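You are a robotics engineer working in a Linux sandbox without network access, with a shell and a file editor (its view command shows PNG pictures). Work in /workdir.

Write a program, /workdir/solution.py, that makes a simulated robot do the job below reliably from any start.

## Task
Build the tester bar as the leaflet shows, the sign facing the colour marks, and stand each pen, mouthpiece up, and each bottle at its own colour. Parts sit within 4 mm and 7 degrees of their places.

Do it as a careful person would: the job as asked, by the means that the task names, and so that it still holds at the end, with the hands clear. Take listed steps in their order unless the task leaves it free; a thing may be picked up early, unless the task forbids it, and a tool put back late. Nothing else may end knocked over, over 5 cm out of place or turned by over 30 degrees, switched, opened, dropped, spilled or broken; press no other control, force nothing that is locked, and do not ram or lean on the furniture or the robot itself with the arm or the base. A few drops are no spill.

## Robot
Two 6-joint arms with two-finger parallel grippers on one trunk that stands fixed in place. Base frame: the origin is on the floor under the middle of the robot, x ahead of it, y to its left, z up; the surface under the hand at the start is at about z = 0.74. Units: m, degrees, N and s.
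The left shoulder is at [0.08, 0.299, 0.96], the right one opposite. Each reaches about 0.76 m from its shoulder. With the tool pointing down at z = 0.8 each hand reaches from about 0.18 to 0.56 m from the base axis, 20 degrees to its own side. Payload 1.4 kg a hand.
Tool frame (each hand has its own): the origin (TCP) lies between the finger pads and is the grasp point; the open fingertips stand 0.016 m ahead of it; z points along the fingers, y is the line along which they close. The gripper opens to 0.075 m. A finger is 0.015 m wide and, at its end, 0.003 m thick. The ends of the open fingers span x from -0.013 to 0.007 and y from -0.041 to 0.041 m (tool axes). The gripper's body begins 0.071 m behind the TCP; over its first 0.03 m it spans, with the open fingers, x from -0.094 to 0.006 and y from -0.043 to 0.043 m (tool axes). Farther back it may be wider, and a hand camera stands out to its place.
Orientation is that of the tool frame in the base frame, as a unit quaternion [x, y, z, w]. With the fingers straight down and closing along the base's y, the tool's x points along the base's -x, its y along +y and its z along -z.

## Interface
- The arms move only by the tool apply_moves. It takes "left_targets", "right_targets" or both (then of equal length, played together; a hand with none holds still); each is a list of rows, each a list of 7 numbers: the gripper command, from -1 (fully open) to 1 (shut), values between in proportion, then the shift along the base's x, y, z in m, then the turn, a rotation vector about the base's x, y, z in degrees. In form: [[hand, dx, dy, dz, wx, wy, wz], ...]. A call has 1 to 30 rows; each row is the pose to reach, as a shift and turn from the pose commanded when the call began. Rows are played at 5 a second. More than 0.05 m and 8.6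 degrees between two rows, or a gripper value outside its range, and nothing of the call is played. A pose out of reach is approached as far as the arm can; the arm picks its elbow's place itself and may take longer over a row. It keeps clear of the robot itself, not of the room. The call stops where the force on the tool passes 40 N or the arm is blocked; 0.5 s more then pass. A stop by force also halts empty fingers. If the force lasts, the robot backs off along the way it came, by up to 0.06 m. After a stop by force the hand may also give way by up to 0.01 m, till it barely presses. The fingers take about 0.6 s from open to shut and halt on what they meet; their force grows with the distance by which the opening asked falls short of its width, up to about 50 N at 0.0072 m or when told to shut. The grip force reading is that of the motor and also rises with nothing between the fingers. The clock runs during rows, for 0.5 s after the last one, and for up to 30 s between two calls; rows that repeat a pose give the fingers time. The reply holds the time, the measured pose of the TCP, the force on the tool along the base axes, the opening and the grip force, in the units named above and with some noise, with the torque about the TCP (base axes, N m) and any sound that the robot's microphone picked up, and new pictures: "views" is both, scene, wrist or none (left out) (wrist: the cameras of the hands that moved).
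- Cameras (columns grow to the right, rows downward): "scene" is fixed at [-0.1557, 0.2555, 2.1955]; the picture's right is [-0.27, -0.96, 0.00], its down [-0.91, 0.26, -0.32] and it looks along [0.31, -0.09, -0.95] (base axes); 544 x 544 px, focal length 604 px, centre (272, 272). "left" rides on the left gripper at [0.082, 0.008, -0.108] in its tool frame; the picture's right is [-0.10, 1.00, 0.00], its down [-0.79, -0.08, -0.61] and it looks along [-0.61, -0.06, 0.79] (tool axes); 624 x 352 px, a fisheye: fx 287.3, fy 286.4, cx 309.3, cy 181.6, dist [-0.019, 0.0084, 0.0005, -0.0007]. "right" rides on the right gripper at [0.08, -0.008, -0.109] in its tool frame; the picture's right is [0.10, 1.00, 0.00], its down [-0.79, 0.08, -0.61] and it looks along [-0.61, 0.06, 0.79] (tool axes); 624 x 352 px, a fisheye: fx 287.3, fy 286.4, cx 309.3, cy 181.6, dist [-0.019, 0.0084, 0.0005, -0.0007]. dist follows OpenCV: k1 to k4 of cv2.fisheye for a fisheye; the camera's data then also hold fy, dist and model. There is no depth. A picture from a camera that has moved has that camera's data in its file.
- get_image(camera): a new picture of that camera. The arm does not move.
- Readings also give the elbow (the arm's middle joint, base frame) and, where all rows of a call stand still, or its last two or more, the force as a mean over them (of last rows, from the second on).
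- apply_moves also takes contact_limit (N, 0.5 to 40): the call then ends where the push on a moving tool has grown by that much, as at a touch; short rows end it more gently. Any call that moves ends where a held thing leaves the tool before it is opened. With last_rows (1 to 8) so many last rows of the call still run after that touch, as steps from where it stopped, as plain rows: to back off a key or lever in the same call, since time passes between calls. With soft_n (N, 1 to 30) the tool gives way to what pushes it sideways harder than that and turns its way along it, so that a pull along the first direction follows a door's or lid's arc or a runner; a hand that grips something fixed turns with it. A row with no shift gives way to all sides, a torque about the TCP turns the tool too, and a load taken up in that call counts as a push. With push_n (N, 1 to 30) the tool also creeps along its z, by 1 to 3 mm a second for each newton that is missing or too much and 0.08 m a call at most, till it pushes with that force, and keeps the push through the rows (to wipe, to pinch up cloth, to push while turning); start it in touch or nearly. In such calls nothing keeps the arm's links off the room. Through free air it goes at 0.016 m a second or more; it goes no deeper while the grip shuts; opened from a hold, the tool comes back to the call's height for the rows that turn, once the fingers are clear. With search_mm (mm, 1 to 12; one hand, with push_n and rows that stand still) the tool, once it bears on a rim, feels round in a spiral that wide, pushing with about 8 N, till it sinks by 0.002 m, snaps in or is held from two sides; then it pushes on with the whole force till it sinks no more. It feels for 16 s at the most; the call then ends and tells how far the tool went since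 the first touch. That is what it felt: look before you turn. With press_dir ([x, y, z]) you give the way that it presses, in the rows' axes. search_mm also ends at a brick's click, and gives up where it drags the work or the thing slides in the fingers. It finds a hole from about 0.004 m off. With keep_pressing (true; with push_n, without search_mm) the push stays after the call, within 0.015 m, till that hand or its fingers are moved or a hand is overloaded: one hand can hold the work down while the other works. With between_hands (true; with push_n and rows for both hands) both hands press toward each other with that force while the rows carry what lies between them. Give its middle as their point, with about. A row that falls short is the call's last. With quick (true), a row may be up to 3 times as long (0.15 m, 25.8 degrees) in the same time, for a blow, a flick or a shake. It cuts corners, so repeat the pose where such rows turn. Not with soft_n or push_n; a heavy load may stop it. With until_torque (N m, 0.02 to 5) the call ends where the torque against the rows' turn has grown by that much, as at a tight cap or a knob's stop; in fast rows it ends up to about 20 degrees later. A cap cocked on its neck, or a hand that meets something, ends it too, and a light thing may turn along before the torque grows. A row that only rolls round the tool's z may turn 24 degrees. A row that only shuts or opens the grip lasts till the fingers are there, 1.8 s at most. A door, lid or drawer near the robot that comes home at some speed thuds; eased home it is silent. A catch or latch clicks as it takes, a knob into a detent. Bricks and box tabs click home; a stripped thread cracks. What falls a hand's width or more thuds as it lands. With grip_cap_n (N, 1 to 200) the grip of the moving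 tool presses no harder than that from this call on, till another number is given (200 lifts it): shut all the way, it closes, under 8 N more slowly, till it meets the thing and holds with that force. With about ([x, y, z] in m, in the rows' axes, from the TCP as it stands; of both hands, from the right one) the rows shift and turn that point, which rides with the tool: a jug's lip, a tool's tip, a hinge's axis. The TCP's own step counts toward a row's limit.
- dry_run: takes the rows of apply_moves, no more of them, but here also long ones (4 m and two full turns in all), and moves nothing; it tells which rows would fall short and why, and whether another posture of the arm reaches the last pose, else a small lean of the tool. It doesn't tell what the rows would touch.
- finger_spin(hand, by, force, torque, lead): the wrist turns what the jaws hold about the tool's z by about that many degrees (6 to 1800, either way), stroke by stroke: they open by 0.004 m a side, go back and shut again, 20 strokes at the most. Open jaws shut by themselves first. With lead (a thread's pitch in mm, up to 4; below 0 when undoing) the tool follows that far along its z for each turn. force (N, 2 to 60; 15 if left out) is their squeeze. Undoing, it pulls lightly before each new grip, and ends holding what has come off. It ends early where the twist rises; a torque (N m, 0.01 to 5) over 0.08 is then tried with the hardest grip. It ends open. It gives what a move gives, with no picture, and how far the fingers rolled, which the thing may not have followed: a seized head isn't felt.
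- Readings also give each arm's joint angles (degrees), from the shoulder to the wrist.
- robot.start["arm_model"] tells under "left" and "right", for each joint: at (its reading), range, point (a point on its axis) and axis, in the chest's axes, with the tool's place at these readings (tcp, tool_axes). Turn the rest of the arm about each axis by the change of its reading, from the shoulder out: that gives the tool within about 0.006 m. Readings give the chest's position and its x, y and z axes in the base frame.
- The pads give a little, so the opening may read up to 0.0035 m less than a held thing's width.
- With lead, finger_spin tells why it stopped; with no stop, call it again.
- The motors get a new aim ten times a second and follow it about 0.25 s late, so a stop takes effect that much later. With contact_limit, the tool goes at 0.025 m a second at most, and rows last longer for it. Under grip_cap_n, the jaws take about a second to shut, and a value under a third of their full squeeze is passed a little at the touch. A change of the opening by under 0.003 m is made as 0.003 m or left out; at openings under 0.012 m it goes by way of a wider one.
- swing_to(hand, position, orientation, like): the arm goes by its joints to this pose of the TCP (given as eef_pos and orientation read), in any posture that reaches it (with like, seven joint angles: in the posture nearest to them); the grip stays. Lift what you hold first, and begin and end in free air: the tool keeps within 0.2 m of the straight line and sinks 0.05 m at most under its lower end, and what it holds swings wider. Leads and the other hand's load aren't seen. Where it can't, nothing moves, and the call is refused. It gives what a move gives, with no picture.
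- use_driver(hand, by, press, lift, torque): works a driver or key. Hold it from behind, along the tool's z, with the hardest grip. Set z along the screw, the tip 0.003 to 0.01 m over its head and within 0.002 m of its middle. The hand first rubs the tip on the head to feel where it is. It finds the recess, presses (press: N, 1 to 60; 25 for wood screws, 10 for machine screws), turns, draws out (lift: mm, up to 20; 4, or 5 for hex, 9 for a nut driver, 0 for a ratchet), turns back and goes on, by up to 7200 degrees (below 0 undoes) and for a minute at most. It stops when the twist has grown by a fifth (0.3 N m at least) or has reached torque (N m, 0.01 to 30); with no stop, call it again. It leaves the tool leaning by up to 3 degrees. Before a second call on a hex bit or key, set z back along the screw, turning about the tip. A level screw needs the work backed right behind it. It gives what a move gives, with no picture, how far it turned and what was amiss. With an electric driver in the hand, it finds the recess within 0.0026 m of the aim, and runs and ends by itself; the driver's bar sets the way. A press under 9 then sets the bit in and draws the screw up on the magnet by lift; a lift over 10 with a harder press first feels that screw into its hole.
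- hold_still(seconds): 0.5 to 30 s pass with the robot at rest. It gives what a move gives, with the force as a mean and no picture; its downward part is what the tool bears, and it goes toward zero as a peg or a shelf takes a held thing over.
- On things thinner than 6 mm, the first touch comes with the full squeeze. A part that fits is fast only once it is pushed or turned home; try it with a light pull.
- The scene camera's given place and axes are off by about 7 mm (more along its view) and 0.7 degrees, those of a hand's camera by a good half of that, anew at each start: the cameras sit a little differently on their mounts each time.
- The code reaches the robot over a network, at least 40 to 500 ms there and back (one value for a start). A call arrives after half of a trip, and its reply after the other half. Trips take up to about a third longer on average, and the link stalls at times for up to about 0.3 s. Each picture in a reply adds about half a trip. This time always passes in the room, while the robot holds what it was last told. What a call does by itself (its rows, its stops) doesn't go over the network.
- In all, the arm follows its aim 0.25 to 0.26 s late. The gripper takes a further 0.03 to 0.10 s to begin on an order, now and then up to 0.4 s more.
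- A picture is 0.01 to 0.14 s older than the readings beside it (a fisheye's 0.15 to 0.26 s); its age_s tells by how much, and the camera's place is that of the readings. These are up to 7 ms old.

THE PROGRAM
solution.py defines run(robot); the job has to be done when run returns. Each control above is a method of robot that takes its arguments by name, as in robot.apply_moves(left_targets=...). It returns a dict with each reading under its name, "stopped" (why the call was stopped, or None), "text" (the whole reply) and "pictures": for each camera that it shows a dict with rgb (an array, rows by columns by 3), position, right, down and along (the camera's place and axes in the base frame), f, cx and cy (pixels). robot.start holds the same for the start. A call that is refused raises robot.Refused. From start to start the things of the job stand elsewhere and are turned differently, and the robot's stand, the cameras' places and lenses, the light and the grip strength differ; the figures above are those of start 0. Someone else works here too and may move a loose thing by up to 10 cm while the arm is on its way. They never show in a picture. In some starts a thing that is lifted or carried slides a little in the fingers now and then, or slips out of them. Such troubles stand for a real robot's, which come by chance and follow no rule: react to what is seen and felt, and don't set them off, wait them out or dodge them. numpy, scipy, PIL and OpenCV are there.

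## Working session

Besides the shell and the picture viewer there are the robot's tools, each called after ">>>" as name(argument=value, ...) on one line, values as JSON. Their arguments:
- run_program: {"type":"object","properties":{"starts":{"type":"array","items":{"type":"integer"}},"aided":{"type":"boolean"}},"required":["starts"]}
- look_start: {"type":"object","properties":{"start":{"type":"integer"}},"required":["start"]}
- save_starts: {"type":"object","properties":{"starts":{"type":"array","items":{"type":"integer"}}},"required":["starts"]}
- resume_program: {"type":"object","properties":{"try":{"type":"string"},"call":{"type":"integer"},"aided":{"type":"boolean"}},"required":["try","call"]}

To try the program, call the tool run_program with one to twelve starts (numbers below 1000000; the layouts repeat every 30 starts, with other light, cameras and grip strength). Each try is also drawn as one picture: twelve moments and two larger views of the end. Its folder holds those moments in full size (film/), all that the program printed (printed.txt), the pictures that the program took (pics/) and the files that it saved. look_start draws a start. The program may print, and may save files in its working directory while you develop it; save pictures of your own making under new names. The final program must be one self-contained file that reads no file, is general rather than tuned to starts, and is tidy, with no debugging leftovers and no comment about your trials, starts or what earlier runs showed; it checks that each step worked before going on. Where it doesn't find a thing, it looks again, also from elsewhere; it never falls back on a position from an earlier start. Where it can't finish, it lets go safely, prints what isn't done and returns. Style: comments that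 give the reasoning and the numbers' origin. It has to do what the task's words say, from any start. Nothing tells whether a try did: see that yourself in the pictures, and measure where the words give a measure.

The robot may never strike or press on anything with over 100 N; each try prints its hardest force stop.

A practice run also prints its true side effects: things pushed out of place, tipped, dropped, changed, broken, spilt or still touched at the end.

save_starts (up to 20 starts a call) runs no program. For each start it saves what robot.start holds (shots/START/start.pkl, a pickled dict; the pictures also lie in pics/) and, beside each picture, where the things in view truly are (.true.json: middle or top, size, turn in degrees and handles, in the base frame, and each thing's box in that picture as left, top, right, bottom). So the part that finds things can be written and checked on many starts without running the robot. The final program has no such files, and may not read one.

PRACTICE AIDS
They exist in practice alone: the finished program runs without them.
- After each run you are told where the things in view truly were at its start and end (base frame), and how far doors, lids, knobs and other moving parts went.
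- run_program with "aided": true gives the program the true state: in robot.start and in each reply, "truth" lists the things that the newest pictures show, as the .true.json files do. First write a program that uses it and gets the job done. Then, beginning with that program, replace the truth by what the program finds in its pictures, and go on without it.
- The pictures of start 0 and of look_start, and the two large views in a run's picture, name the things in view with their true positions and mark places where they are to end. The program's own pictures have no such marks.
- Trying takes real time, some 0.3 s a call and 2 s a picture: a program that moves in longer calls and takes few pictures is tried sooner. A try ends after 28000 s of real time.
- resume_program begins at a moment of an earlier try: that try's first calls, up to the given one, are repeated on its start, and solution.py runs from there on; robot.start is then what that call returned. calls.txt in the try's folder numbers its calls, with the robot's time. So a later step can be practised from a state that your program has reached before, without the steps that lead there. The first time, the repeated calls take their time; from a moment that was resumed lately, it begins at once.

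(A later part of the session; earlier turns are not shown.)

```bash
cd /workdir; cat src/00* src/10_geom.py src/20_shapes.py
```

```text
import collections
import contextlib
import functools
import itertools

import cv2
import numpy as np
from scipy.optimize import linear_sum_assignment
from scipy.sparse import coo_matrix
from scipy.sparse.csgraph import dijkstra
from scipy.spatial import ConvexHull
from scipy.spatial.distance import cdist
from scipy.spatial.transform import Rotation

DEBUG = print
MM = 0.001
DEG = np.pi / 180
TABLE_Z = 0.74  # given with the robot's data; refined from the pictures
SIDES = {"left": 1, "right": -1}


class Trouble(Exception):
    """A step did not work and cannot be retried from where it stands."""


# ---------------------------------------------------------------- poses (4 x 4 matrices)

def pose(rotation=np.eye(3), position=(0, 0, 0)):
    T = np.eye(4)
    T[:3, :3], T[:3, 3] = rotation, position
    return T


def shift(x=0.0, y=0.0, z=0.0):
    return pose(position=(x, y, z))


def turn(axis, degrees):
    i, j = {"x": (1, 2), "y": (2, 0), "z": (0, 1)}[axis]
    T = np.eye(4)
    T[i, i] = T[j, j] = np.cos(degrees * DEG)
    T[j, i] = np.sin(degrees * DEG)
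    T[i, j] = -T[j, i]
    return T


def flat(x, y, yaw, z=0.0):
    return shift(x, y, z) @ turn("z", yaw)


def inverse(T):
    return pose(T[:3, :3].T, -T[:3, :3].T @ T[:3, 3])


def apply(T, points):
    return np.asarray(points) @ T[:3, :3].T + T[:3, 3]


def nudge(step):
    """Pose from a shift (m) and a rotation vector (rad)."""
    return pose(cv2.Rodrigues(np.array(step[3:], float))[0], step[:3])


def rotation_vector(T):
    return Rotation.from_matrix(T[:3, :3]).as_rotvec()


def blend(A, B, part):
    """The pose that part of the way along the straight line from A to B."""
    rotation = nudge(np.r_[0, 0, 0, rotation_vector(B @ inverse(A)) * part]) @ A
    return pose(rotation[:3, :3], A[:3, 3] + (B[:3, 3] - A[:3, 3]) * part)


def apart(A, B):
    """Distance (m) and angle (degrees) between two poses."""
    cosine = (np.sum(A[:3, :3] * B[:3, :3]) - 1) / 2
    return np.linalg.norm(A[:3, 3] - B[:3, 3]), np.arccos(np.clip(cosine, -1, 1)) / DEG


def yaw_of(T):
    return np.arctan2(T[1, 0], T[0, 0]) / DEG


def tilt_of(T):
    return np.arccos(np.clip(T[2, 2], -1, 1)) / DEG


def wrap(degrees):
    return (degrees + 180) % 360 - 180


def unit(vectors):
    return vectors / (np.linalg.norm(vectors, axis=-1, keepdims=True) + 1e-12)


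DOWN = pose(np.diag([-1.0, 1.0, -1.0]))  # fingers straight down, closing along y


def hand(position, yaw=0.0, pitch=0.0, roll=0.0):
    """Tool pose whose fingers lean from straight down by pitch, toward the heading yaw."""
    return shift(*position) @ turn("z", yaw) @ turn("y", -pitch) @ turn("x", roll) @ DOWN


# ---------------------------------------------------------------- the arm's kinematics

# Link lengths and joint ranges are those of robot.start["arm_model"], turned into the posture
# with the upper arm upright, the forearm level and the tool down. The third of the seven
# joint readings belongs to no joint and is left out.
SHOULDER = np.array([0.06, 0.3, 0.96])
SHOULDER_OFFSET, UPPER_ARM, FOREARM, WRIST_LINK = 0.02, 0.264, (0.245, 0.06), 0.0741
WRIST_IN_TOOL = np.array([-0.044, 0.0, -0.1663])
# The elbow is straight at 14 degrees; near there a millimetre takes degrees, so 26 counts as its limit.
JOINT_MIN = np.array([-148.0, -88, 26, -88, 2, -118])
JOINT_MAX = np.array([173.0, 118, 175, 88, 178, 118])


def shoulder(side):
    return SHOULDER * [1, SIDES[side], 1]


def heading(side, point):
    """Direction (degrees) in which the arm's first axis sees a point."""
    away = np.asarray(point)[:2] - shoulder(side)[:2]
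    return np.arctan2(away[1], away[0]) / DEG


def link_frames(side, q):
    """Frames of the six joints and of the tool."""
    s = SIDES[side]
    steps = [shift(*shoulder(side)) @ turn("z", -s * q[0]),
             shift(SHOULDER_OFFSET) @ turn("y", q[1]),
             shift(z=UPPER_ARM) @ turn("y", q[2] - 90),
             shift(FOREARM[0], 0, FOREARM[1]) @ turn("y", q[3] - 90),
             shift(z=-WRIST_LINK) @ turn("x", s * (q[4] - 90)),
             turn("z", s * q[5]),
             DOWN @ shift(*-WRIST_IN_TOOL)]
    return list(itertools.accumulate(steps, np.matmul))


def forward(side, q):
    return link_frames(side, q)[-1]


def joint_twists(side, q):
    """Per radian of each joint (columns): the velocity at the origin and the spin."""
    s, frames = SIDES[side], link_frames(side, q)
    axes = np.array([sign * F[:3, k] for F, (sign, k) in
                     zip(frames, [(-s, 2), (1, 1), (1, 1), (1, 1), (s, 0), (s, 2)])])
    origins = np.array([F[:3, 3] for F in frames[:6]])
    return np.hstack([np.cross(origins, axes), axes]).T


def solve_joints(side, T):
    """Joint angles (elbow up) for a tool pose or an array of them; out of reach, those of the stretched arm."""
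    s, R = SIDES[side], T[..., :3, :3]
    x, y, z = np.moveaxis(R @ WRIST_IN_TOOL + T[..., :3, 3] - shoulder(side), -1, 0)
    azimuth = np.arctan2(y, x)
    (xx, xy, xz), (yx, yy, yz), (_, _, zz) = np.moveaxis(R @ DOWN[:3, :3], (-2, -1), (0, 1))
    cos, sin = np.cos(azimuth), np.sin(azimuth)
    pitch = np.arctan2(cos * xz + sin * yz, zz)
    out, up = np.hypot(x, y) - SHOULDER_OFFSET + WRIST_LINK * np.sin(pitch), z + WRIST_LINK * np.cos(pitch)
    forearm = np.hypot(*FOREARM)
    bend = np.arccos(np.clip((out ** 2 + up ** 2 - UPPER_ARM ** 2 - forearm ** 2) / (2 * UPPER_ARM * forearm), -1, 1))
    lean = np.arctan2(out, up) - np.arctan2(forearm * np.sin(bend), UPPER_ARM + forearm * np.cos(bend))
    elbow = bend + np.arctan2(FOREARM[1], FOREARM[0])
    return np.stack([-s * azimuth, lean, elbow, np.pi + pitch - lean - elbow,
                     np.pi / 2 - s * np.arcsin(np.clip(cos * yz - sin * xz, -1, 1)),
                     s * np.arctan2(cos * yx - sin * xx, cos * yy - sin * xy)], -1) / DEG


def joint_room(q):
    """Degrees to the nearest joint limit."""
    return np.minimum(q - JOINT_MIN, JOINT_MAX - q).min(-1)


def strain(q):
    """Cost of a posture: it grows near the joints' limits, and a little as the wrist turns aside."""
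    room = joint_room(q)
    cost = (np.maximum(16 - room, 0) / 10) ** 2 + ((q[..., 4] - 90) / 60) ** 2 + (q[..., 5] / 200) ** 2
    return np.where(room > 2, cost, np.inf)


def tool_jacobian(side, q, point):
    """Velocity of a point on the tool and its spin, per radian of each joint."""
    twists = joint_twists(side, q)
    return np.vstack([twists[:3] + np.cross(twists[3:].T, point).T, twists[3:]])



# ---------------------------------------------------------------- the things, as convex solids

# Sizes are in mm, measured from the hand cameras' pictures. Colours are typical RGB values;
# only their ratios are used, so the light and the camera's cast do not matter.
TABLE = (170, 182, 155)
WOOD, BLOCK, HOLE, SLOT = (205, 155, 100), (165, 118, 72), (115, 80, 48), (60, 42, 26)
DARK, WHITE, SILVER, IVORY = (52, 52, 54), (228, 224, 216), (180, 178, 168), (205, 195, 170)
COLOURS = {"brown": (112, 72, 50), "green": (50, 145, 95), "yellow": (222, 190, 75),
           "red": (170, 52, 58), "blue": (58, 88, 160)}  # in the leaflet's order
UNREAD = (115, 105, 90)  # stands for a colour that has not been read yet

BASE_HEIGHT = 21.5
PITCH = 40.0  # from hole to hole
PEN_ROW, BOTTLE_ROW = 9.8, -32.4
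SLOT_X, SLOT_Y = 112.0, 21.9
PANEL_BODY, TAB_TOP, PANEL_TOP = 62.0, 74.5, 88.0
TAB_Y, FORK_Y = -12.0, 22.0
PEN_RADIUS, PEN_LENGTH = 7.0, 128.0
BOTTLE_RADIUS, BOTTLE_HEIGHT = 11.0, 62.0
SIGN_HEIGHT, NOTCH = 88.0, 8.0


class Solid:
    """A convex piece of one colour, with sample points along its edges."""

    def __init__(self, corners, colour, print_only=False, role=None, edges=True, glossy=False):
        corners = np.array(corners, float) * MM
        self.colour, self.print_only, self.role, self.glossy = colour, print_only, role, glossy
        hull = ConvexHull(corners)
        _, first, face = np.unique(hull.equations.round(5) + 0.0, axis=0, return_index=True, return_inverse=True)
        self.normals, self.offsets = hull.equations[first, :3], -hull.equations[first, 3]
        self.corners = corners[hull.vertices]
        self.centre = (corners.min(0) + corners.max(0)) / 2
        self.radius = np.linalg.norm(corners - self.centre, axis=1).max()
        samples = []  # point, step along the edge, the two faces' normals
        for i, k in itertools.product(range(len(face) if edges else 0), range(3)):
            j = hull.neighbors[i, k]
            if i < j and face[i] != face[j]:
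                a, b = corners[np.delete(hull.simplices[i], k)]
                n = int(np.ceil(np.linalg.norm(b - a) / (1.5 * MM)))
                samples += [[a + (b - a) * (m + 0.5) / n, (b - a) / n, self.normals[face[i]], self.normals[face[j]]]
                            for m in range(n)]
        self.samples = np.reshape(samples, (-1, 4, 3))

    def distance(self, points):
        """Signed distance of points from the surface (a little too short off the corners)."""
        return (points @ self.normals.T - self.offsets).max(-1)


def box(x, y, z, colour, **options):
    return Solid(list(itertools.product(x, y, z)), colour, **options)


def ring(radius, z, x=0.0, y=0.0):
    angles = np.arange(20) * 18 * DEG  # 20 corners, 0.6 % out, straddle the true circle
    return [(x + 1.006 * radius * np.cos(a), y + 1.006 * radius * np.sin(a), z) for a in angles]


def drum(radius, z, colour, x=0.0, y=0.0, **options):
    return Solid(ring(radius, z[0], x, y) + ring(radius, z[1], x, y), colour, **options)


def span(middle, half):
    return middle - half, middle + half


def printed(z):
    """Holes and prints are drawn as patches that stand a hair proud of their face."""
    return z - 1.5, z + 0.03


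def base_shape():
    """Origin in the middle of the top; the colour marks lie toward -y."""
    solids = [box(span(0, 130), span(0, 60), (-BASE_HEIGHT, 0), WOOD)]
    for k, name in enumerate(COLOURS):
        x = (k - 2) * PITCH
        solids += [drum(7.4, printed(0), HOLE, x, PEN_ROW, print_only=True),
                   drum(11.3, printed(0), HOLE, x, BOTTLE_ROW, print_only=True),
                   box(span(x, 16), (-58.5, -47.7), printed(0), COLOURS[name], print_only=True)]
    return solids + [box(span(x, 3.1), span(SLOT_Y, 30.3), printed(0), SLOT, print_only=True)
                     for x in (-SLOT_X, SLOT_X)]


def panel_shape():
    """Origin in the middle of the foot; the fork lies toward +y."""
    def tongue(middle, half, top):
        rings = [(PANEL_BODY - 2, 0), (top - 1.5, 0), (top, 0.8)]  # chamfered tip
        return Solid([(x, y, z) for z, cut in rings for x in span(0, 3 - cut) for y in span(middle, half - cut)],
                     DARK, glossy=True)
    return [box(span(0, 3), span(0, 30), (0, PANEL_BODY), DARK, glossy=True), tongue(TAB_Y, 8, TAB_TOP),
            tongue(FORK_Y - 5.25, 2.75, PANEL_TOP), tongue(FORK_Y + 5.25, 2.75, PANEL_TOP)]


def shelf_shape():
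    """Origin in the middle of the underside."""
    gap = (95, 90, 75)
    return ([box(span(0, 124), span(0, 21), (0, 6), WHITE)]
            + [drum(7.5, printed(6), gap, k * PITCH, print_only=True) for k in range(-2, 3)]
            + [box(span(x, 3.4), span(0, 8.4), printed(6), gap, print_only=True) for x in (-SLOT_X, SLOT_X)])


def sign_shape():
    """Origin in the middle of the lower edge; the print faces -y."""
    face = (200, 197, 190)
    solids = [box(span(0, 124), span(0, 2), (NOTCH, SIGN_HEIGHT), face)]
    solids += [box(x, span(0, 2), (0, NOTCH + 1), face) for x in ((-124, -115.5), (-108.5, 108.5), (115.5, 124))]
    return solids + [box(span((k - 2) * PITCH, 17), (-2.03, -0.5), (29.5, 53.5), colour, print_only=True)
                     for k, colour in enumerate(COLOURS.values())]


def pen_shape():
    """Origin in the middle of the foot."""
    bands = [(0, 3, SILVER), (3, 58.5, UNREAD), (58.5, 73.8, SILVER), (73.8, 106, UNREAD), (106, 112, SILVER)]
    return ([drum(PEN_RADIUS - 0.3, (low, high), colour, role=0 if colour is UNREAD else None) for low, high, colour in bands]
            + [drum(4.2, (112, PEN_LENGTH - 0.7), (35, 35, 35))])


def bottle_shape(colour):
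    """Origin in the middle of the foot."""
    radius = BOTTLE_RADIUS - 0.2  # round things darken toward their outline and so look a little thinner
    return [drum(radius, (0.5, 3.5), IVORY), drum(radius, (3.5, 36), colour, role=0),
            Solid(ring(radius, 36) + ring(radius, 39.5) + ring(7.7, 43), IVORY),
            Solid(ring(7.3, 43) + ring(7.3, BOTTLE_HEIGHT - 3) + ring(5, BOTTLE_HEIGHT - 0.5), colour, role=0)]


def block_shape(length, width, height):
    return [box(span(0, length / 2), span(0, width / 2), (0, height), BLOCK)]


def rest_shape():
    return [box(span(x, 6), span(0, 30), (0, 14), BLOCK) for x in (-60, 60)] + [box(span(0, 80), span(0, 8), (0, 4), BLOCK)]


def leaflet_shape():
    """An A3 board that leans back by 31 degrees. Origin on the table, under its lower edge."""
    def patch(x, up, slope, colour, depth=(-0.1, 1)):
        corners = [(a, b, c + slope * (a - x[0])) for a in x for b in depth for c in up]
        return Solid(apply(shift(z=4) @ turn("x", -31), corners), colour, print_only=depth[0] < 0, edges=False)
    ink, pale, grey = (110, 108, 102), (180, 160, 130), (135, 127, 115)
    prints = [((-195, -26), (269, 289), 0, grey), ((-186, -112), (182, 207), -0.29, (135, 108, 72)),
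              ((123, 191), (207, 228), -0.29, ink), ((-176, -120), (64, 93), -0.29, grey),
              ((-82, -12), (49, 84), -0.29, grey), ((14, 92), (47, 102), -0.29, (105, 95, 78)),
              ((106, 196), (40, 81), 0, (138, 124, 102))]  # the title and the darker drawings
    prints += [(span(x, 37), span(up, 12), -0.29, pale) for x, up in ((-49, 181), (51, 185), (151, 174), (-149, 49), (-49, 49))]
    prints += [(span(x, 6), span(up, 11), 0, ink) for x, up in  # the steps' numbers
               ((-192, 251), (-91, 251), (9, 251), (109, 251), (-192, 121), (-91, 121))]
    return [patch(span(0, 210), (0, 297), 0, (215, 212, 200), (0, 4))] + [patch(*args) for args in prints]


# The finger's sections from its tip back: tool z, the span in tool x, the thickness.
FINGER = [(16, -6, 6.5, 2.7), (-1, -19, 7.5, 3.6), (-30, -40, 8, 13.5), (-42, -58, 9, 21), (-54, -90, 10, 25),
          (-66, -92, 10, 26)]


def finger_shape(sign):
    """Origin on the gripping face; the finger's back lies toward sign * y."""
    def section(z, low, high, thick):
        return [(x, sign * y, z) for x in (low, high) for y in (0, thick)]
    return [Solid(section(*a) + section(*b), DARK, edges=b[0] >= -30) for a, b in zip(FINGER, FINGER[1:])]


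def palm_shape():
    """The gripper's body and the two motors behind it, in the tool's frame."""
    return [box((-94, 8), span(0, 46), (-100, -66), DARK, edges=False), drum(30, (-195, -100), DARK, -44, edges=False)]


def skin(solids, spacing):
    """Points on the surfaces of solids, some mm apart, for telling clearances."""
    points = []
    for solid in solids:
        for a, b, c in () if solid.print_only else solid.corners[ConvexHull(solid.corners).simplices]:
            n = int(max(np.linalg.norm([b - a, c - a, c - b], axis=1)) / (0.7 * spacing * MM)) + 1
            points += [a + (b - a) * i / n + (c - a) * j / n for i in range(n + 1) for j in range(n + 1 - i)]
    points = np.vstack([solid.corners for solid in solids] + [points])
    return points[np.unique(np.round(points / (spacing * MM)), axis=0, return_index=True)[1]]
cat: 'src/00*': No such file or directory
```

```bash
cd /workdir; cat src/30_vision.py
```

```text
# ---------------------------------------------------------------- pictures

def sample(image, pixels):
    """Bilinear look-up of any number of pixel positions."""
    points = pixels.reshape(-1, 2).astype(np.float32)
    grid = np.vstack([points, np.zeros((1024 - len(points) % 1024, 2), np.float32)]).reshape(-1, 1024, 2)
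    values = cv2.remap(image, grid, None, cv2.INTER_LINEAR).reshape(-1, *image.shape[2:])
    return values[:len(points)].reshape(*pixels.shape[:-1], *image.shape[2:])


def tones(rgb):
    """Log brightness and two log colour ratios: gain and cast only add a constant to each.

    Shade changes brightness far more than hue, so the ratios count for more."""
    mix = np.array([[0.3, 0.3, 0.3], [1.4, -1.4, 0.0], [0.5, 0.5, -1.0]], np.float32)
    return np.log(np.asarray(rgb, np.float32) + 15) @ mix.T


class Picture:
    """One picture, with its lens and the node of the camera that took it."""

    def __init__(self, data, camera):
        self.camera, self.rgb = camera, np.asarray(data["rgb"])
        self.focal = np.array([data["f"], data.get("fy", data["f"])])
        self.middle, self.dist = np.array([data["cx"], data["cy"]]), data.get("dist")
        self.smooth = cv2.GaussianBlur(self.rgb.astype(np.float32), (0, 0), 0.7)  # takes the grain off
        self.usable = np.zeros(self.rgb.shape[:2], np.float32)
        self.usable[3:-3, 3:-3] = 1
        if self.dist is not None:  # the fisheye's image circle ends some 305 px from its middle
            rows, columns = np.indices(self.usable.shape)
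            self.usable[np.hypot(columns - self.middle[0], rows - self.middle[1]) > 1.03 * self.focal[0]] = 0

    def stretch(self, angle):
        return 1 + angle ** 2 * np.polyval(self.dist[::-1], angle ** 2)

    def project(self, points):
        """Pixels of points that are given in the camera's frame."""
        if self.dist is None:
            return points[..., :2] / np.maximum(points[..., 2:], MM) * self.focal + self.middle
        across = np.hypot(points[..., 0], points[..., 1]) + 1e-12
        angle = np.arctan2(across, points[..., 2])
        return points[..., :2] * (angle * self.stretch(angle) / across)[..., None] * self.focal + self.middle

    def pixels(self, points):
        return self.project(apply(inverse(self.camera.world), points))

    def rays(self, pixels):
        """Directions of the pixels' rays in the base frame."""
        xy = (pixels - self.middle) / self.focal
        rays = unit(np.c_[xy, np.ones(len(xy))])
        if self.dist is not None:
            angle = radius = np.linalg.norm(xy, axis=1)
            for _ in range(4):
                angle = radius / self.stretch(angle)
            rays = np.c_[unit(xy) * np.sin(angle)[:, None], np.cos(angle)]
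        return rays @ self.camera.world[:3, :3].T


def camera_pose(data):
    u, _, v = np.linalg.svd(np.array([data["right"], data["down"], data["along"]]).T)
    return pose(u @ v, data["position"])


# ---------------------------------------------------------------- what the program believes

def frame_twists(T):
    """Shifts along and turns about a frame's axes, as columns of velocity at the origin and spin."""
    x, y, z = T[:3, 3]
    twists = np.zeros((6, 6))
    twists[:3, :3] = twists[3:, 3:] = T[:3, :3]
    twists[:3, 3:] = np.array([[0, -z, y], [z, 0, -x], [-y, x, 0]]) @ T[:3, :3]
    return twists


class Node:
    """A frame that hangs on a parent frame, with or without a shape."""

    def __init__(self, name, parent=None, local=np.eye(4), solids=()):
        self.name, self.parent, self.local, self.solids = name, parent, local, list(solids)
        self.slots = None  # where its six unknowns sit in the filter, if it has any
        self.colour, self.lost, self.fallen = None, False, False
        if solids:
            self.corners = np.vstack([s.corners for s in solids])
            self.centre = (self.corners.min(0) + self.corners.max(0)) / 2
            self.radius = np.linalg.norm(self.corners - self.centre, axis=1).max()
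            self.samples = np.vstack([s.samples for s in solids])
            self.hull = Solid(self.corners / MM, None, edges=False)

    @property
    def world(self):
        return self.local if self.parent is None else self.parent.world @ self.local

    @property
    def middle(self):
        return apply(self.world, self.centre)

    def skin(self):
        return skin([self.hull], 9)

    def lineage(self):
        return [self] + (self.parent.lineage() if self.parent else [])

    def twists(self):
        """How each unknown moves the frame."""
        return frame_twists(self.world)

    def get(self):
        return self.local

    def put(self, saved, step):
        self.local = saved if step is None else saved @ nudge(step)

    def paint(self, name, role=0):
        self.colour = name
        for solid in self.solids:
            if solid.role == role:
                solid.colour = COLOURS[name]


class Joints(Node):
    """The tool's frame: the joints' readings plus an unknown lasting offset and an unknown play."""

    def __init__(self, side):
        self.side, self.readings, self.errors = side, np.zeros(6), np.zeros(12)
        super().__init__(side + " tool")

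    @property
    def offsets(self):
        return (self.errors[:6] + self.errors[6:]) / DEG

    @property
    def angles(self):
        return self.readings + self.offsets

    def read(self, readings):
        self.readings = readings
        self.local = forward(self.side, self.angles)

    def twists(self):
        return np.tile(joint_twists(self.side, self.angles), 2)

    def get(self):
        return self.errors

    def put(self, saved, step):
        self.errors = saved if step is None else saved + step
        self.read(self.readings)


def spread(mm, degrees):
    return np.r_[np.broadcast_to(mm, 3) * MM, np.broadcast_to(degrees, 3) * DEG]


def cast(bodies, origin, rays):
    """For each ray the distance, the body's index (or -1) and the shaded colour of its first hit."""
    depth, owner = np.full(len(rays), np.inf), np.full(len(rays), -1)
    colour = np.tile(np.array(TABLE, float), (len(rays), 1))

    def through(directions, centre, radius):
        return directions @ centre >= np.sqrt(max(centre @ centre - radius ** 2, 0)) - 1e9 * (centre @ centre < radius ** 2)

    for index, body in enumerate(bodies):
        T = body.world
        near = np.flatnonzero(through(rays, apply(T, body.centre) - origin, body.radius))
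        start, directions = apply(inverse(T), origin), rays[near] @ T[:3, :3]
        for solid in body.solids if len(near) else ():
            inside = through(directions, solid.centre - start, solid.radius)
            slope = directions[inside] @ solid.normals.T + 1e-12
            crossing = (solid.offsets - solid.normals @ start) / slope
            entries = np.where(slope < 0, crossing, -np.inf)
            entry, which = entries.max(1), near[inside]
            hit = (entry > 0) & (entry < np.where(slope > 0, crossing, np.inf).min(1)) & (entry < depth[which])
            upward = solid.normals[entries[hit].argmax(1)] @ T[2, :3]
            depth[which[hit]], owner[which[hit]] = entry[hit], index
            colour[which[hit]] = np.outer(0.8 + 0.2 * upward, solid.colour)  # the light comes from above
            if solid.glossy:  # Schlick's rule for the share that a smooth face mirrors
                mirrored = (1 + slope[hit, entries[hit].argmax(1), None]) ** 5
                colour[which[hit]] += mirrored * (TABLE - colour[which[hit]])
    return depth, owner, colour


class Edges:
    """The points of the bodies' edges that a picture should show, and the contrast to expect there."""

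    def __init__(self, picture, bodies, wanted):
        eye, parts = picture.camera.world[:3, 3], []
        for index, body in enumerate(bodies):
            if body not in wanted or not len(body.samples):
                continue
            T = body.world
            point, step, one, other = body.samples.transpose(1, 0, 2)
            toward = unit(apply(inverse(T), eye) - point)
            facing = np.sort([np.sum(one * toward, 1), np.sum(other * toward, 1)], 0)
            # Outlines and sharp creases count, but not the far edge of a face so aslant that it mirrors the room.
            keep = np.where(np.sum(one * other, 1) < 0.5, facing[1] > 0.2, (facing[0] <= 0) & (facing[1] > 0))
            pixel = picture.pixels(apply(T, point))
            along = picture.pixels(apply(T, point + step)) - pixel
            # Thin them out evenly to one in 4 px, as nearer ones would tell the same.
            keep &= np.arange(len(point)) * 0.618034 % 1 < np.linalg.norm(along, axis=1) / 4
            keep &= sample(picture.usable, pixel) > 0.99
            parts.append(np.c_[np.full(keep.sum(), index), point[keep], apply(T, point[keep]), pixel[keep], unit(along[keep])])
        data = np.vstack([np.zeros((0, 11))] + parts)
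        pixel, along = data[:, 7:9], data[:, 9:11]
        across = along[:, ::-1] * [-1, 1]
        # Rays on the edge and to both sides of it tell whether it is hidden and what borders it.
        rays = picture.rays(np.vstack([pixel + k * across for k in (0, -1.3, 1.3, -4, 4)]))
        depth, owner, colour = (a.reshape(5, len(data), *a.shape[1:]) for a in cast(bodies, eye, rays))
        distance = np.linalg.norm(data[:, 4:7] - eye, axis=1)
        contrast = colour[2] - colour[1]
        keep = (depth[0] > distance - 0.7 * MM) & (np.linalg.norm(contrast, axis=1) > 22)
        keep &= ~((owner[1:] != data[:, 0]) & (depth[1:] < distance - 12 * MM)).any(0)  # too near a nearer outline
        self.bodies, self.owner, self.points = bodies, data[keep, 0].astype(int), data[keep, 1:4]
        self.along, self.across, self.contrast = along[keep], across[keep], unit(contrast[keep])
        self.worth = np.minimum(np.linalg.norm(contrast[keep], axis=1) / 80, 1) ** 2  # faint edges often drown in shade

    def world(self):
        poses = np.array([body.world for body in self.bodies])[self.owner]
        return np.einsum("nij,nj->ni", poses[:, :3, :3], self.points) + poses[:, :3, 3]

    def measure(self, picture, reach):
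        """Where the picture shows each point's edge, up to reach px across it, and whether it does."""
        pixel = picture.pixels(self.world())
        steps = np.arange(-reach - 1, reach + 1.01, 0.5)
        line = pixel[:, None] + steps[:, None] * self.across[:, None]
        profile = sum(sample(picture.smooth, line + k * self.along[:, None]) for k in (-1, 0, 1)) / 3
        slope = profile[:, 2:] - profile[:, :-2]
        strength = np.linalg.norm(slope, axis=2)
        fitting = np.einsum("nsc,nc->ns", slope, self.contrast) > 0.1 * strength
        # Grain makes slopes of up to about 3 levels a pixel; beyond 20, more is no surer.
        middle = strength[:, 1:-1]
        peaks = (middle >= strength[:, 2:]) & (middle > strength[:, :-2]) & (middle > 3.5) & fitting[:, 1:-1]
        merit = peaks * np.minimum(middle, 20) * np.exp(-(steps[2:-2] / reach) ** 2)
        best, rows = merit.argmax(1), np.arange(len(pixel))
        before, at, after = (strength[rows, best + k] for k in range(3))
        offset = steps[best + 2] + 0.25 * (before - after) / np.minimum(before - 2 * at + after, -1e-6)
        return pixel + offset[:, None] * self.across, merit.max(1) > 0


class Template:
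    """How some bodies and a rim round them should look in a picture: points with their tones."""

    def __init__(self, picture, family, others=(), rays=350):
        eye = picture.camera.world[:3, 3]
        corners = np.vstack([apply(body.world, body.corners) for body in family])
        pixels = picture.pixels(corners)
        low, high = np.clip([pixels.min(0), pixels.max(0)], -60, np.add(picture.usable.shape[::-1], 60))
        area = min(ConvexHull(pixels, qhull_options="QJ").volume, np.prod(high - low))
        self.step = step = max(0.8, np.sqrt(area / rays))
        grid = np.stack(np.meshgrid(*[np.arange(a - 4 * step, b + 4 * step, step) for a, b in zip(low, high)]), -1)
        directions = picture.rays(grid.reshape(-1, 2))
        depth, owner, colour = cast([*family, *others], eye, directions)
        own = (owner >= 0) & (owner < len(family))
        keep = cv2.dilate(own.reshape(grid.shape[:2]).astype(np.uint8), np.ones((7, 7))).ravel() > 0
        depth = np.where(own, depth, np.median(depth[own]) if own.any() else 1)
        self.picture, self.points = picture, (eye + directions * depth[:, None])[keep]
        self.tones = cv2.GaussianBlur(tones(colour).reshape(*grid.shape[:2], 3), (0, 0), 0.6).reshape(-1, 3)[keep]

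    def scores(self, image, usable, shifts, spins=None):
        """For each small move of the bodies, the share of their contrast that the picture bears out."""
        if not len(self.points):
            return np.zeros(len(shifts))
        view = inverse(self.picture.camera.world)
        points = apply(view, self.points).astype(np.float32)
        if spins is not None:
            middle = points.mean(0)
            turns = Rotation.from_rotvec(spins @ view[:3, :3].T).as_matrix().astype(np.float32)
            points = (points - middle) @ turns.transpose(0, 2, 1) + middle
        where = self.picture.project(points + (shifts @ view[:3, :3].T).astype(np.float32)[:, None])
        seen, weight = sample(image, where), sample(usable, where)
        total = weight.sum(1) + 1e-6
        weighted = seen * weight[..., None]
        seen_mean, own_mean = weighted.sum(1) / total[:, None], weight @ self.tones / total[:, None]
        both = weighted.reshape(len(seen), -1) @ self.tones.ravel() / total - np.sum(seen_mean * own_mean, 1)
        seen_power = np.einsum("mnc,mnc->m", weighted, seen) / total - np.sum(seen_mean ** 2, 1)
        own_power = weight @ np.sum(self.tones ** 2, 1) / total - np.sum(own_mean ** 2, 1)
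        in_view = np.minimum(1, weight.mean(1) / 0.5)  # half of the thing is enough to know it by
        return 2 * both / (seen_power + own_power + 1e-3) * in_view


def uncovered(picture, bodies):
    """Mask of the usable pixels that none of these bodies covers."""
    height, width = picture.usable.shape
    pixels = np.stack(np.meshgrid(np.arange(1.5, width, 4), np.arange(1.5, height, 4)), -1)
    _, owner, _ = cast(bodies, picture.camera.world[:3, 3], picture.rays(pixels.reshape(-1, 2)))
    free = (owner < 0).astype(np.float32).reshape(pixels.shape[:2])
    return picture.usable * cv2.resize(free, (width, height), interpolation=cv2.INTER_NEAREST)


def tint(picture, bodies, body, role):
    """How many pixels show a body's coloured patches, and their median tones."""
    patches = [solid for solid in body.solids if solid.role == role]
    corners = picture.pixels(apply(body.world, np.vstack([solid.corners for solid in patches])))
    pixels = np.stack(np.meshgrid(*np.linspace(corners.min(0), corners.max(0), 24).T), -1).reshape(-1, 2)
    colour = patches[0].colour
    for solid in patches:
        solid.colour = (0, 0, 0)  # black marks the patch's pixels in the rendering
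    shown = ~cast(bodies, picture.camera.world[:3, 3], picture.rays(pixels))[2].any(1)
    for solid in patches:
        solid.colour = colour
    shown &= sample(picture.usable, pixels) > 0.99
    area = shown.mean() * np.ptp(corners, axis=0).prod()
    return area, np.median(tones(sample(picture.smooth, pixels[shown])), 0) if shown.any() else None


def name_colours(tints):
    """The colours' names for five tints; as each occurs once, their common cast can be taken off."""
    known = tones(list(COLOURS.values()))
    cost = np.linalg.norm((tints - np.mean(tints, 0))[:, None] - (known - known.mean(0)), axis=2)
    return [list(COLOURS)[k] for k in linear_sum_assignment(cost ** 2)[1]]


SHOWN = 0.55  # a thing in its place shows 0.7 or more of its edges; by chance some 0.3 are met


class Belief:
    """All frames with one joint covariance: an iterated Kalman filter fed by edges in pictures.

    The same picture thus places the things and calibrates the arm and the camera's mount."""

    def __init__(self):
        self.nodes, self.covariance = [], np.zeros((0, 0))
        self.random = np.random.default_rng(0)

    def add(self, node, sigma=None):
        self.nodes.append(node)
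        if sigma is not None:
            node.slots = len(self.covariance) + np.arange(len(sigma))
            self.covariance = np.pad(self.covariance, (0, len(sigma)))
            self.forget(node.slots, sigma)
        return node

    def forget(self, slots, sigma):
        self.covariance[slots, :] = self.covariance[:, slots] = 0
        self.covariance[slots, slots] = np.square(sigma)

    def loosen(self, node, sigma, frame=None):
        """Allow for an unseen move of a node, along its own axes or those of another frame."""
        moves = np.linalg.solve(node.twists(), frame_twists(node.world if frame is None else frame)) * sigma
        self.covariance[np.ix_(node.slots, node.slots)] += moves @ moves.T

    def hang(self, node, parent, world, sigma):
        """Put a node at a new place, on a new parent."""
        node.parent, node.local = parent, inverse(parent.world) @ world
        self.forget(node.slots, sigma)

    def fade(self, slots, keep, sigma):
        """Let some unknowns become independent of their past, in part."""
        self.covariance[slots, :] *= keep[:, None]
        self.covariance[:, slots] *= keep
        self.covariance[slots, slots] += (1 - keep ** 2) * sigma ** 2

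    def twists(self, node, other):
        """How the unknowns move one node as seen from another."""
        H = np.zeros((6, len(self.covariance)))
        for sign, frames in ((1, node.lineage()), (-1, other.lineage())):
            for frame in frames:
                if frame.slots is not None:
                    H[:, frame.slots] += sign * frame.twists()
        return H

    def bodies(self):
        """The things whose places are known, and the hands."""
        return [node for node in self.nodes if node.solids and not any(n.lost for n in node.lineage())]

    def family(self, root):
        """A thing and all that hangs on it."""
        return [root] + [node for node in self.nodes if node.solids and root in node.lineage()[1:] and not node.lost]

    def save(self):
        return {node: node.get() for node in self.nodes if node.slots is not None}

    def restore(self, saved, step=None):
        for node, value in saved.items():
            node.put(value, None if step is None else step[node.slots])

    def snapshot(self):
        return self.save(), self.covariance.copy()

    def recall(self, snapshot):
        self.restore(snapshot[0])
        self.covariance = snapshot[1].copy()

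    def jacobian(self, picture, edges):
        """The edge points' pixels, and how the unknowns move them across their edges."""
        points = edges.world()
        pixel = picture.pixels(points)
        gradient = np.stack([np.sum((picture.pixels(points + 1e-5 * e) - pixel) * edges.across, 1) / 1e-5
                             for e in np.eye(3)], 1)
        wrench = np.c_[gradient, np.cross(points, gradient)]
        J = np.zeros((len(points), len(self.covariance)))
        for index in np.unique(edges.owner):
            own = edges.owner == index
            J[own] = wrench[own] @ self.twists(edges.bodies[index], picture.camera)
        return pixel, J

    def fit(self, picture, wanted, step=None):
        """Try fitting bodies to a picture's edges, beginning with a step of the unknowns.

        Returns the share of edges that the picture shows (of each body, and of all under None),
        and the step and covariance that accept would take."""
        bodies, saved = self.bodies(), self.save()
        step, covariance = np.zeros(len(self.covariance)) if step is None else step, self.covariance
        self.restore(saved, step)
        shares, sums = dict.fromkeys([None, *wanted], 0.0), {}
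        for reaches in ((5, 3), (2,), (1.5,)):
            edges = Edges(picture, bodies, wanted)
            if len(edges.owner) < 12:
                break
            for reach in reaches:
                targets, found = edges.measure(picture, reach)
                for _ in range(2):
                    # Neighbouring points share their errors, so each counts as if it were 1 px unsure,
                    # and misses of more than a third of the reach count for little.
                    pixel, J = self.jacobian(picture, edges)
                    miss = np.sum((targets - pixel) * edges.across, 1)
                    weight = found * edges.worth / (1 + (3 * miss / reach) ** 2)
                    information = J.T @ (J * weight[:, None])
                    covariance = np.linalg.solve(np.eye(len(step)) + self.covariance @ information, self.covariance)
                    step = covariance @ (J.T @ (weight * (miss + J @ step)))
                    self.restore(saved, step)
            close = found & (np.abs(np.sum((targets - picture.pixels(edges.world())) * edges.across, 1)) < 1)
            for body in wanted:
                own = edges.owner == bodies.index(body)
                sums[body] = close[own] @ edges.worth[own], edges.worth[own].sum()
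                shares[body] = np.divide(*sums[body]) if own.sum() >= 12 else np.nan
            shares[None] = np.divide(*np.sum(list(sums.values()), 0))
            wanted = [body for body in wanted if shares[body] >= SHOWN - 0.15]  # misfits are not to pull any more
            if not wanted:
                break
        self.restore(saved)
        return shares, step, (covariance + covariance.T) / 2

    def accept(self, step, covariance):
        self.restore(self.save(), step)
        self.covariance = covariance

    def align(self, picture, root, hands):
        """The step of the unknowns, within their uncertainty, that best lines a thing up with a picture.

        Edges are only found within 5 px; this cross-entropy search over tones closes larger gaps."""
        family = self.family(root)
        others = [body for body in self.bodies() if body not in family + hands]
        template = Template(picture, family, others, 600)
        if not len(template.points):
            return None
        usable = uncovered(picture, [body for body in hands if body not in family])
        middle = template.points.mean(0)
        H = frame_twists(shift(*-middle)) @ self.twists(root, picture.camera)
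        variance, axes = np.linalg.eigh(H @ self.covariance @ H.T)
        sigma = np.sqrt(np.maximum(variance, 1e-12))
        mean, scatter, image = np.zeros(6), 2 * np.eye(6), tones(picture.smooth)
        per_metre = picture.focal[0] / np.linalg.norm(middle - picture.camera.world[:3, 3])
        for count in (800, 300, 200, 200, 150, 150, 150):
            draws = self.random.multivariate_normal(mean, scatter, count)
            moves = (draws * sigma) @ axes.T
            blur = np.clip(0.2 * per_metre * moves[:, :3].std(0).max(), 0.5 * template.step, 2 * template.step)
            scores = template.scores(cv2.GaussianBlur(image, (0, 0), blur), usable, moves[:, :3], moves[:, 3:])
            best = draws[np.argsort(0.002 * np.sum(draws ** 2, 1) - scores)[:20]]
            mean, scatter = best[:10].mean(0), 0.9 * np.cov(best.T) + 0.15 * scatter
        return self.covariance @ H.T @ axes @ (mean / sigma)

    def likeness(self, picture, root, places, hands):
        """How well a picture's tones bear out a thing at each of some places."""
        kept, family, scores = root.local, self.family(root), []
        others = [body for body in self.bodies() if body not in family + hands]
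        image, usable = tones(picture.smooth), uncovered(picture, hands)
        for world in places:
            root.local = inverse(root.parent.world) @ world
            template = Template(picture, family, others, 1500)
            scores.append(template.scores(cv2.GaussianBlur(image, (0, 0), 0.6 * template.step), usable, np.zeros((1, 3)))[0])
        root.local = kept
        return np.array(scores)

    def search(self, picture, root, middle, reach, yaws, count=1):
        """The places within reach of middle where the picture looks most like a thing on the table, turned by one of yaws.

        Returns (score, pose) pairs, best first."""
        kept, family = root.local, self.family(root)
        start = shift(*-root.middle[:2]) @ root.world
        size = np.ptp(np.vstack([apply(inverse(root.world) @ body.world, body.corners) for body in family]), axis=0)
        distance = np.linalg.norm(np.r_[middle, TABLE_Z] - picture.camera.world[:3, 3])
        pixel = distance / picture.focal[0]
        grid = np.clip(np.sort(size)[1] / 7, 1.3 * pixel, 12 * MM)
        rays = 330 if root.name == "leaflet" else 120  # its print has the more detail
        others = [body for body in self.bodies() if body not in family]
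        usable = uncovered(picture, others)
        # A template holds as long as the line of sight changes by no more than some 7 degrees.
        counts = np.ceil(np.array(reach) / (0.12 * distance)).astype(int)
        half = reach / counts
        tiles = itertools.product(*[m + h * np.arange(1 - n, n, 2) for m, h, n in zip(middle, half, counts)])

        def scan(image, centre, yaw, half, grid, rays):
            world = flat(*centre, yaw) @ start
            root.local = inverse(root.parent.world) @ world
            moves = np.array([(x, y, 0) for x in np.arange(-half[0], half[0] + grid / 2, grid)
                              for y in np.arange(-half[1], half[1] + grid / 2, grid)])
            scores = Template(picture, family, rays=rays).scores(image, usable, moves)
            feet = np.r_[centre, TABLE_Z + 6 * MM] + moves
            for body in others:  # two things cannot stand on one spot
                if body.parent is root.parent:
                    scores[body.hull.distance(apply(inverse(body.world), feet)) < 6 * MM] = 0
            return scores.max(), shift(*moves[scores.argmax()]) @ world, yaw

        fine = tones(picture.smooth)
        coarse = cv2.GaussianBlur(fine, (0, 0), 0.4 * grid / pixel)
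        found = [scan(coarse, np.array(tile), yaw, half, grid, rays) for tile in tiles for yaw in yaws]
        turns = np.linspace(-0.5, 0.5, 5) * (yaws[1] - yaws[0]) if len(yaws) > 1 else [0]
        results = [max((scan(fine, apply(world, root.centre)[:2], yaw + k, (grid, grid), grid / 4, 3.3 * rays) for k in turns),
                       key=lambda result: result[0])[:2]
                   for _, world, yaw in sorted(found, key=lambda result: -result[0])[:count + 4]]
        root.local = kept
        return sorted(results, key=lambda result: -result[0])[:count]
```

```bash
cd /workdir; cat src/35_bench.py src/40_arm.py
```

```text
# ---------------------------------------------------------------- the things on the table

MATCH = 0.45  # a thing's template scores 0.55 or more on the thing, and below 0.4 on the rest of the room
PITCHES = {"base": PITCH, "shelf rest": PITCH, "pen block": 45}  # of the things that repeat themselves along their length
# How parts lie once they have fallen. A flat sign is too wide for the fingers, so it is not sought.
FALLEN = {"pen": [shift(z=PEN_RADIUS * MM) @ turn("x", -90)], "bottle": [shift(z=BOTTLE_RADIUS * MM) @ turn("x", -90)],
          "shelf": [np.eye(4)], "side panel": [shift(z=3 * MM) @ turn("y", angle) for angle in (-90, 90)], "sign": []}


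def on_table(root, mm, degrees):
    """Uncertainty of a thing on the table, and the frame in which it holds. A fallen part may lean on something."""
    if root.fallen:
        return spread(mm, degrees), shift(*root.middle)
    return spread((mm, mm, 0.1), (0.03, 0.03, 0 if root.name == "bottle" else degrees)), root.world


def label(part):
    return f"{part.colour} {part.name}" if part.colour else part.name


class Bench(Belief):
    """The job's things. Those that stand on the table are roots; the parts hang on their stands."""

    def __init__(self):
        super().__init__()
        # The scene camera's error (7 mm, and 0.7 degrees over 1.4 m) shifts all that it sees alike.
        # So the camera and the things hang on one frame, and a closer look at one corrects them all.
        self.table = self.add(Node("table", None, shift(0.4, 0.1, TABLE_Z)), spread((20, 20, 0.5), (0, 0, 1)))
        self.roots = []
        self.leaflet = self.root("leaflet", leaflet_shape())
        self.base = self.root("base", base_shape())
        # The stands' holes are 12 mm deep or more and leave the parts a play of some 2 degrees.
        stand = self.root("panel block", block_shape(120, 76, 18))
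        self.panels = [self.part("side panel", stand, (x, 0, 6), panel_shape(), spread((0.5, 0.5, 0.1), (0.2, 1.2, 0.3)))
                       for x in (-30, 30)]
        stand = self.root("shelf rest", rest_shape())
        self.shelf = self.part("shelf", stand, (0, 0, 14), shelf_shape(), spread((1.5, 1.5, 0.1), (0.03, 0.03, 1)))
        stand = self.root("sign block", block_shape(120, 50, 18))
        self.sign = self.part("sign", stand, (0, 0, 6), sign_shape(), spread((1, 0.5, 0.1), (2, 0.1, 0.3)))
        stand = self.root("pen block", block_shape(220, 48, 27))
        self.pens = [self.part("pen", stand, (45 * k, 0, 6), pen_shape(), spread((0.5, 0.5, 0.1), (1, 1, 0)))
                     for k in range(-2, 3)]
        # Brown comes last, as the search for it would also take the red bottle if that were still unclaimed.
        self.bottles = [self.root("bottle", bottle_shape(colour)) for colour in reversed(COLOURS.values())]
        for bottle, name in zip(self.bottles, reversed(COLOURS)):
            bottle.colour = name

    def root(self, name, solids):
        node = self.add(Node(name, self.table, solids=solids), np.zeros(6))
        height, most = {"base": (BASE_HEIGHT * MM, 180), "bottle": (0, 0)}.get(name, (0, 48))
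        node.rests = [(flat(0, 0, -90, height), most)]  # facing the robot, or turned by up to so many degrees
        node.lost = True
        self.roots.append(node)
        return node

    def part(self, name, stand, place, solids, sigma):
        return self.add(Node(name, stand, shift(*np.array(place) * MM), solids), sigma)

    def lose(self, thing):
        """Note that a thing is not where it was thought to be. If it is a part, it may have fallen."""
        if thing.name in FALLEN:
            thing.rests = [(np.eye(4), 0)] * (thing.name == "bottle") + [(rest, 180) for rest in FALLEN[thing.name]]
        if thing not in self.roots:
            self.roots.append(thing)
        thing.parent, thing.lost = self.table, True

    def stand(self, root, world, mm, degrees):
        root.fallen = root.name in FALLEN and (root.name != "bottle" or tilt_of(world) > 45)
        self.hang(root, self.table, world, np.zeros(6))
        self.loosen(root, *on_table(root, mm, degrees))
        root.lost = False

    def standing(self):
        return [root for root in self.roots if root.parent is self.table and not root.lost]

    def sweep(self, picture, middle, reach):
        """Search a picture for the lost things, the large ones first, as they hide false matches. Returns those placed."""
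        lost = [root for root in self.roots if root.lost]
        for root in lost:
            found = [(0, None)]
            for root.local, most in root.rests:
                found += self.search(picture, root, middle, reach, np.arange(-most, most + 1, 12))
            score, world = max(found, key=lambda result: result[0])
            DEBUG(root.colour or root.name, round(float(score), 2), end='; ')
            if score > (0 if root is self.leaflet else MATCH):  # that only counts as an obstacle, so its best match will do
                self.stand(root, world, 5, 2.5)
        return [root for root in lost if not root.lost and root is not self.leaflet]

    def measure_table(self, picture):
        """Take the table's extent as the hull of the things on it and of the even colour round them."""
        feet = np.vstack([apply(root.world, root.corners) for root in self.standing()])
        grid = np.stack(np.meshgrid(np.arange(0.1, 0.62, 0.01), np.arange(-0.6, 0.8, 0.01), [TABLE_Z]), -1)[:, :, 0]
        self.edges = ConvexHull(feet[:, :2]).equations
        among, seen = self.over_table(grid[..., :2]) > 0, tones(sample(picture.smooth, picture.pixels(grid)))
        alike = (np.abs(seen - np.median(seen[among], 0)) < (0.4, 0.07, 0.07)).all(-1)
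        _, patches = cv2.connectedComponents(cv2.morphologyEx(alike.astype(np.uint8), cv2.MORPH_OPEN, np.ones((3, 3))))
        top = np.isin(patches, patches[among]) & (patches > 0)
        self.edges = ConvexHull(np.vstack([feet, grid[top]])[:, :2]).equations

    def over_table(self, points):
        """How far points lie inside the table's edge."""
        return -(points @ self.edges[:, :2].T + self.edges[:, 2]).max(-1)


# ---------------------------------------------------------------- one arm

# Both were measured: the first by pressing on the table, the second in steps of 0.1 degrees.
STIFFNESS = np.array([80, 80, 80, 10, 10, 10]) * DEG  # N m per degree
FRICTION = np.array([0.15, 0.72, 0.5, 0.35, 0.25, 0.27])  # degrees by which a moving joint trails its aim
# By how much the cameras find the joints off their readings: lastingly, and from posture to posture.
OFFSET, PLAY = np.array([2, 0.8, 0.8, 2.5, 1.5, 2.5]) * DEG, 0.15 * DEG
FULL_OPENING, FINGERTIP = 0.075, 0.016

# Spheres round the links: the joint's index, the middle in its frame, the radius.
LINKS = ([(1, (0, 0, z), radius) for z, radius in ((0, 0.06), (0.09, 0.05), (0.18, 0.05), (0.264, 0.05))]
         + [(2, (x, 0, 0.06), 0.045) for x in (0.0, 0.06, 0.12, 0.18, 0.245)]
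         + [(3, (x, 0, z), 0.038) for x, z in ((0, -0.04), (0.07, -0.074))]
         + [(6, (x, 0, z), 0.018) for x, z in ((0.01, -0.115), (0.035, -0.115), (0.06, -0.115), (0.082, -0.113))])
ELBOW, WRIST = 4, 9  # how many of the spheres come before these
PALM_SKIN, FINGER_SKIN = skin(palm_shape(), 14), skin(finger_shape(1), 7)


class Arm:
    """Moves one arm to true poses, in spite of the offsets, sag and friction of its joints."""

    def __init__(self, rig, side):
        self.rig, self.side, bench, start = rig, side, rig.bench, rig.robot.start
        self.joints = bench.add(Joints(side), np.r_[OFFSET, [PLAY] * 6])
        self.palm = bench.add(Node("palm", self.joints, solids=palm_shape()))
        self.fingers = {sign: bench.add(Node("finger", self.palm, solids=finger_shape(sign))) for sign in (-1, 1)}
        self.held = self.plan = None
        self.calibrated = False
        self.read(start)
        mount = inverse(self.tool) @ camera_pose(start["pictures"][side])
        self.camera = bench.add(Node("camera", self.joints, mount), spread(4, 0.5))
        self.aim, self.grip = self.joints.readings, FULL_OPENING
        self.sag = np.zeros(6)

    @property
    def tool(self):
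        return self.joints.world

    @property
    def load(self):
        """Points on the held part, in the tool's frame."""
        return self.held and apply(self.held.local, self.held.skin)

    @property
    def bereft(self):
        """Whether the fingers have closed on the place of the part that they held."""
        return self.held and self.width < kind_of(self.held).width / 2

    def read(self, reply):
        # The angles come rounded to 0.1 degrees; the tool's position tells some of the lost digits.
        q = np.delete(reply[self.side + "_joint angles"], 2)
        position = forward(self.side, q)[:3, 3]
        J = tool_jacobian(self.side, q, position)[:3] * DEG
        q += J.T @ np.linalg.solve(J @ J.T + (0.1 * MM / 0.03) ** 2 * np.eye(3), reply[self.side + "_eef_pos"] - position)
        keep = np.exp(-np.abs(q - self.joints.readings) / 6)  # the play is another after some degrees
        self.rig.bench.fade(self.joints.slots[6:], keep, PLAY)
        self.joints.errors = self.joints.errors * np.r_[np.ones(6), keep]
        self.joints.read(q)
        self.width = reply[self.side + "_grip_width"]
        for sign, finger in self.fingers.items():
            finger.local = shift(y=sign * (self.width + MM) / 2)  # the gap is 1 mm wider than it reads

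    def solve(self, T):
        return solve_joints(self.side, T)

    def spheres(self, q, opening, load=None):
        """Middles and radii that cover the arm in a posture, with the points of a load."""
        frames = link_frames(self.side, q)
        finger = FINGER_SKIN + [0, opening / 2, 0]
        points = np.vstack([PALM_SKIN, finger, finger * [1, -1, 1]] + ([] if load is None else [load]))
        return (np.vstack([[apply(frames[k], middle) for k, middle, _ in LINKS], apply(frames[6], points)]),
                np.r_[[radius for _, _, radius in LINKS], np.zeros(len(points))])

    def send(self, aims, pace=1.0, rest=1, **options):
        """Play a line of joint aims."""
        poses = []
        for a, b in zip([self.aim, *aims], aims):
            # At full pace a row is half as long as the longest allowed.
            distance, angle = apart(forward(self.side, a), forward(self.side, b))
            rows = int(max(distance / 0.025, angle / 5, np.abs(b - a).max() / 5) / pace) + 1
            poses += [a + (b - a) * (k + 1) / rows for k in range(rows)]
        poses += [poses[-1]] * rest
        for chunk in np.array_split(poses, (len(poses) + 29) // 30):
            origin = forward(self.side, self.aim)
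            rows = [[1 - 2 * self.grip / FULL_OPENING, *(T[:3, 3] - origin[:3, 3]), *rotation_vector(T @ inverse(origin)) / DEG]
                    for T in (forward(self.side, q) for q in chunk)]
            reply = self.rig.call("apply_moves", **{self.side + "_targets": np.array(rows).tolist()}, **options)
            self.aim = chunk[-1]
            if reply["stopped"] or "hand out of reach" in reply["text"]:
                self.renew_aim()
                raise Trouble(f"the {self.side} arm stopped: {reply['stopped'] or 'a row fell short'}")
            if self.bereft:
                raise Trouble(f"the {self.side} hand is empty")

    def renew_aim(self):
        """Rows count from the last command, which is unknown after a stop; a swing to the present pose renews it."""
        self.aim = self.joints.readings  # near enough, should the swing be refused
        aim = self.aim + self.sag
        T = forward(self.side, aim)
        with contextlib.suppress(Trouble):
            self.rig.call("swing_to", hand=self.side, position=T[:3, 3].tolist(), like=np.insert(aim, 2, 0).tolist(),
                          orientation=Rotation.from_matrix(T[:3, :3]).as_quat().tolist())
            self.aim = aim

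    def follow(self, postures, pace=1.0):
        """Go through true postures in free air. Each joint's aim leads by its sag and its friction."""
        aims, aim, at = [], self.aim, self.joints.readings
        for posture in postures:
            wanted = posture - self.joints.offsets
            moves = np.abs(wanted - at) > 0.05
            aim = np.where(moves, wanted + self.sag + np.sign(wanted - at) * FRICTION, aim)
            at = np.where(moves, wanted, at)
            aims.append(aim)
        self.send(aims, pace)
        self.sag += 0.35 * np.clip(at - self.joints.readings, -0.8, 0.8)  # a part only, as joints stick and slip

    def line(self, T, pace=0.4):
        """Take the tool straight to a pose."""
        distance, angle = apart(self.tool, T)
        steps = int(max(distance / 0.012, angle / 4)) + 1
        postures = self.solve(np.array([blend(self.tool, T, (k + 1) / steps) for k in range(steps)]))
        if joint_room(postures[-1]) < -4:
            raise Trouble("a pose is out of reach")
        self.follow(postures, pace)

    def creep(self, points, goals):
        """Bring points of the tool a short way to their goals by the stiff joints, which make the smaller jumps."""
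        q, here = self.joints.angles, apply(self.tool, points)
        weights = np.array([1, 1, 1, 0, 0, 1 if np.ptp(points, axis=0).max() > 0.03 else 0])
        J = np.vstack([tool_jacobian(self.side, q, point)[:3] for point in here]) * DEG * weights
        self.follow([q + np.linalg.solve(J.T @ J + (0.2 * MM) ** 2 * np.eye(6), J.T @ (goals - here).ravel())], 0.25)

    def settle(self, T, points=np.zeros((1, 3)), tolerance=1.5 * MM):
        """Go to a pose and bring points of the tool as near to their places as the sticking joints allow."""
        for tries in range(6):
            distance, angle = apart(self.tool, T)
            if distance > 10 * MM and tries >= 2:
                self.relax()
                raise Trouble(f"something holds the {self.side} hand back")
            if distance > 8 * MM or angle > 1:
                self.line(T)
            elif np.linalg.norm((apply(T, points) - apply(self.tool, points)) * (1, 1, 0.6), axis=1).max() > tolerance:
                self.creep(points, apply(T, points))
            else:
                break

    def press(self, T, point, force, pace=0.25):
        """Go toward a pose, at which a point of the tool is to press down with a force.

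        The wrist is eight times softer than the arm, so each joint's aim leads by its own share."""
        q = self.solve(T)
        lead = -force * tool_jacobian(self.side, q, apply(T, point))[2] / STIFFNESS
        self.send([q - self.joints.offsets + self.sag + lead + FRICTION * np.tanh((q - self.joints.angles + lead / 2) / 0.2)], pace)

    def relax(self):
        """Stop pressing on whatever the hand touches."""
        self.send([self.joints.readings + self.sag])

        self.grip = opening
        self.send([self.aim], rest=0)
```

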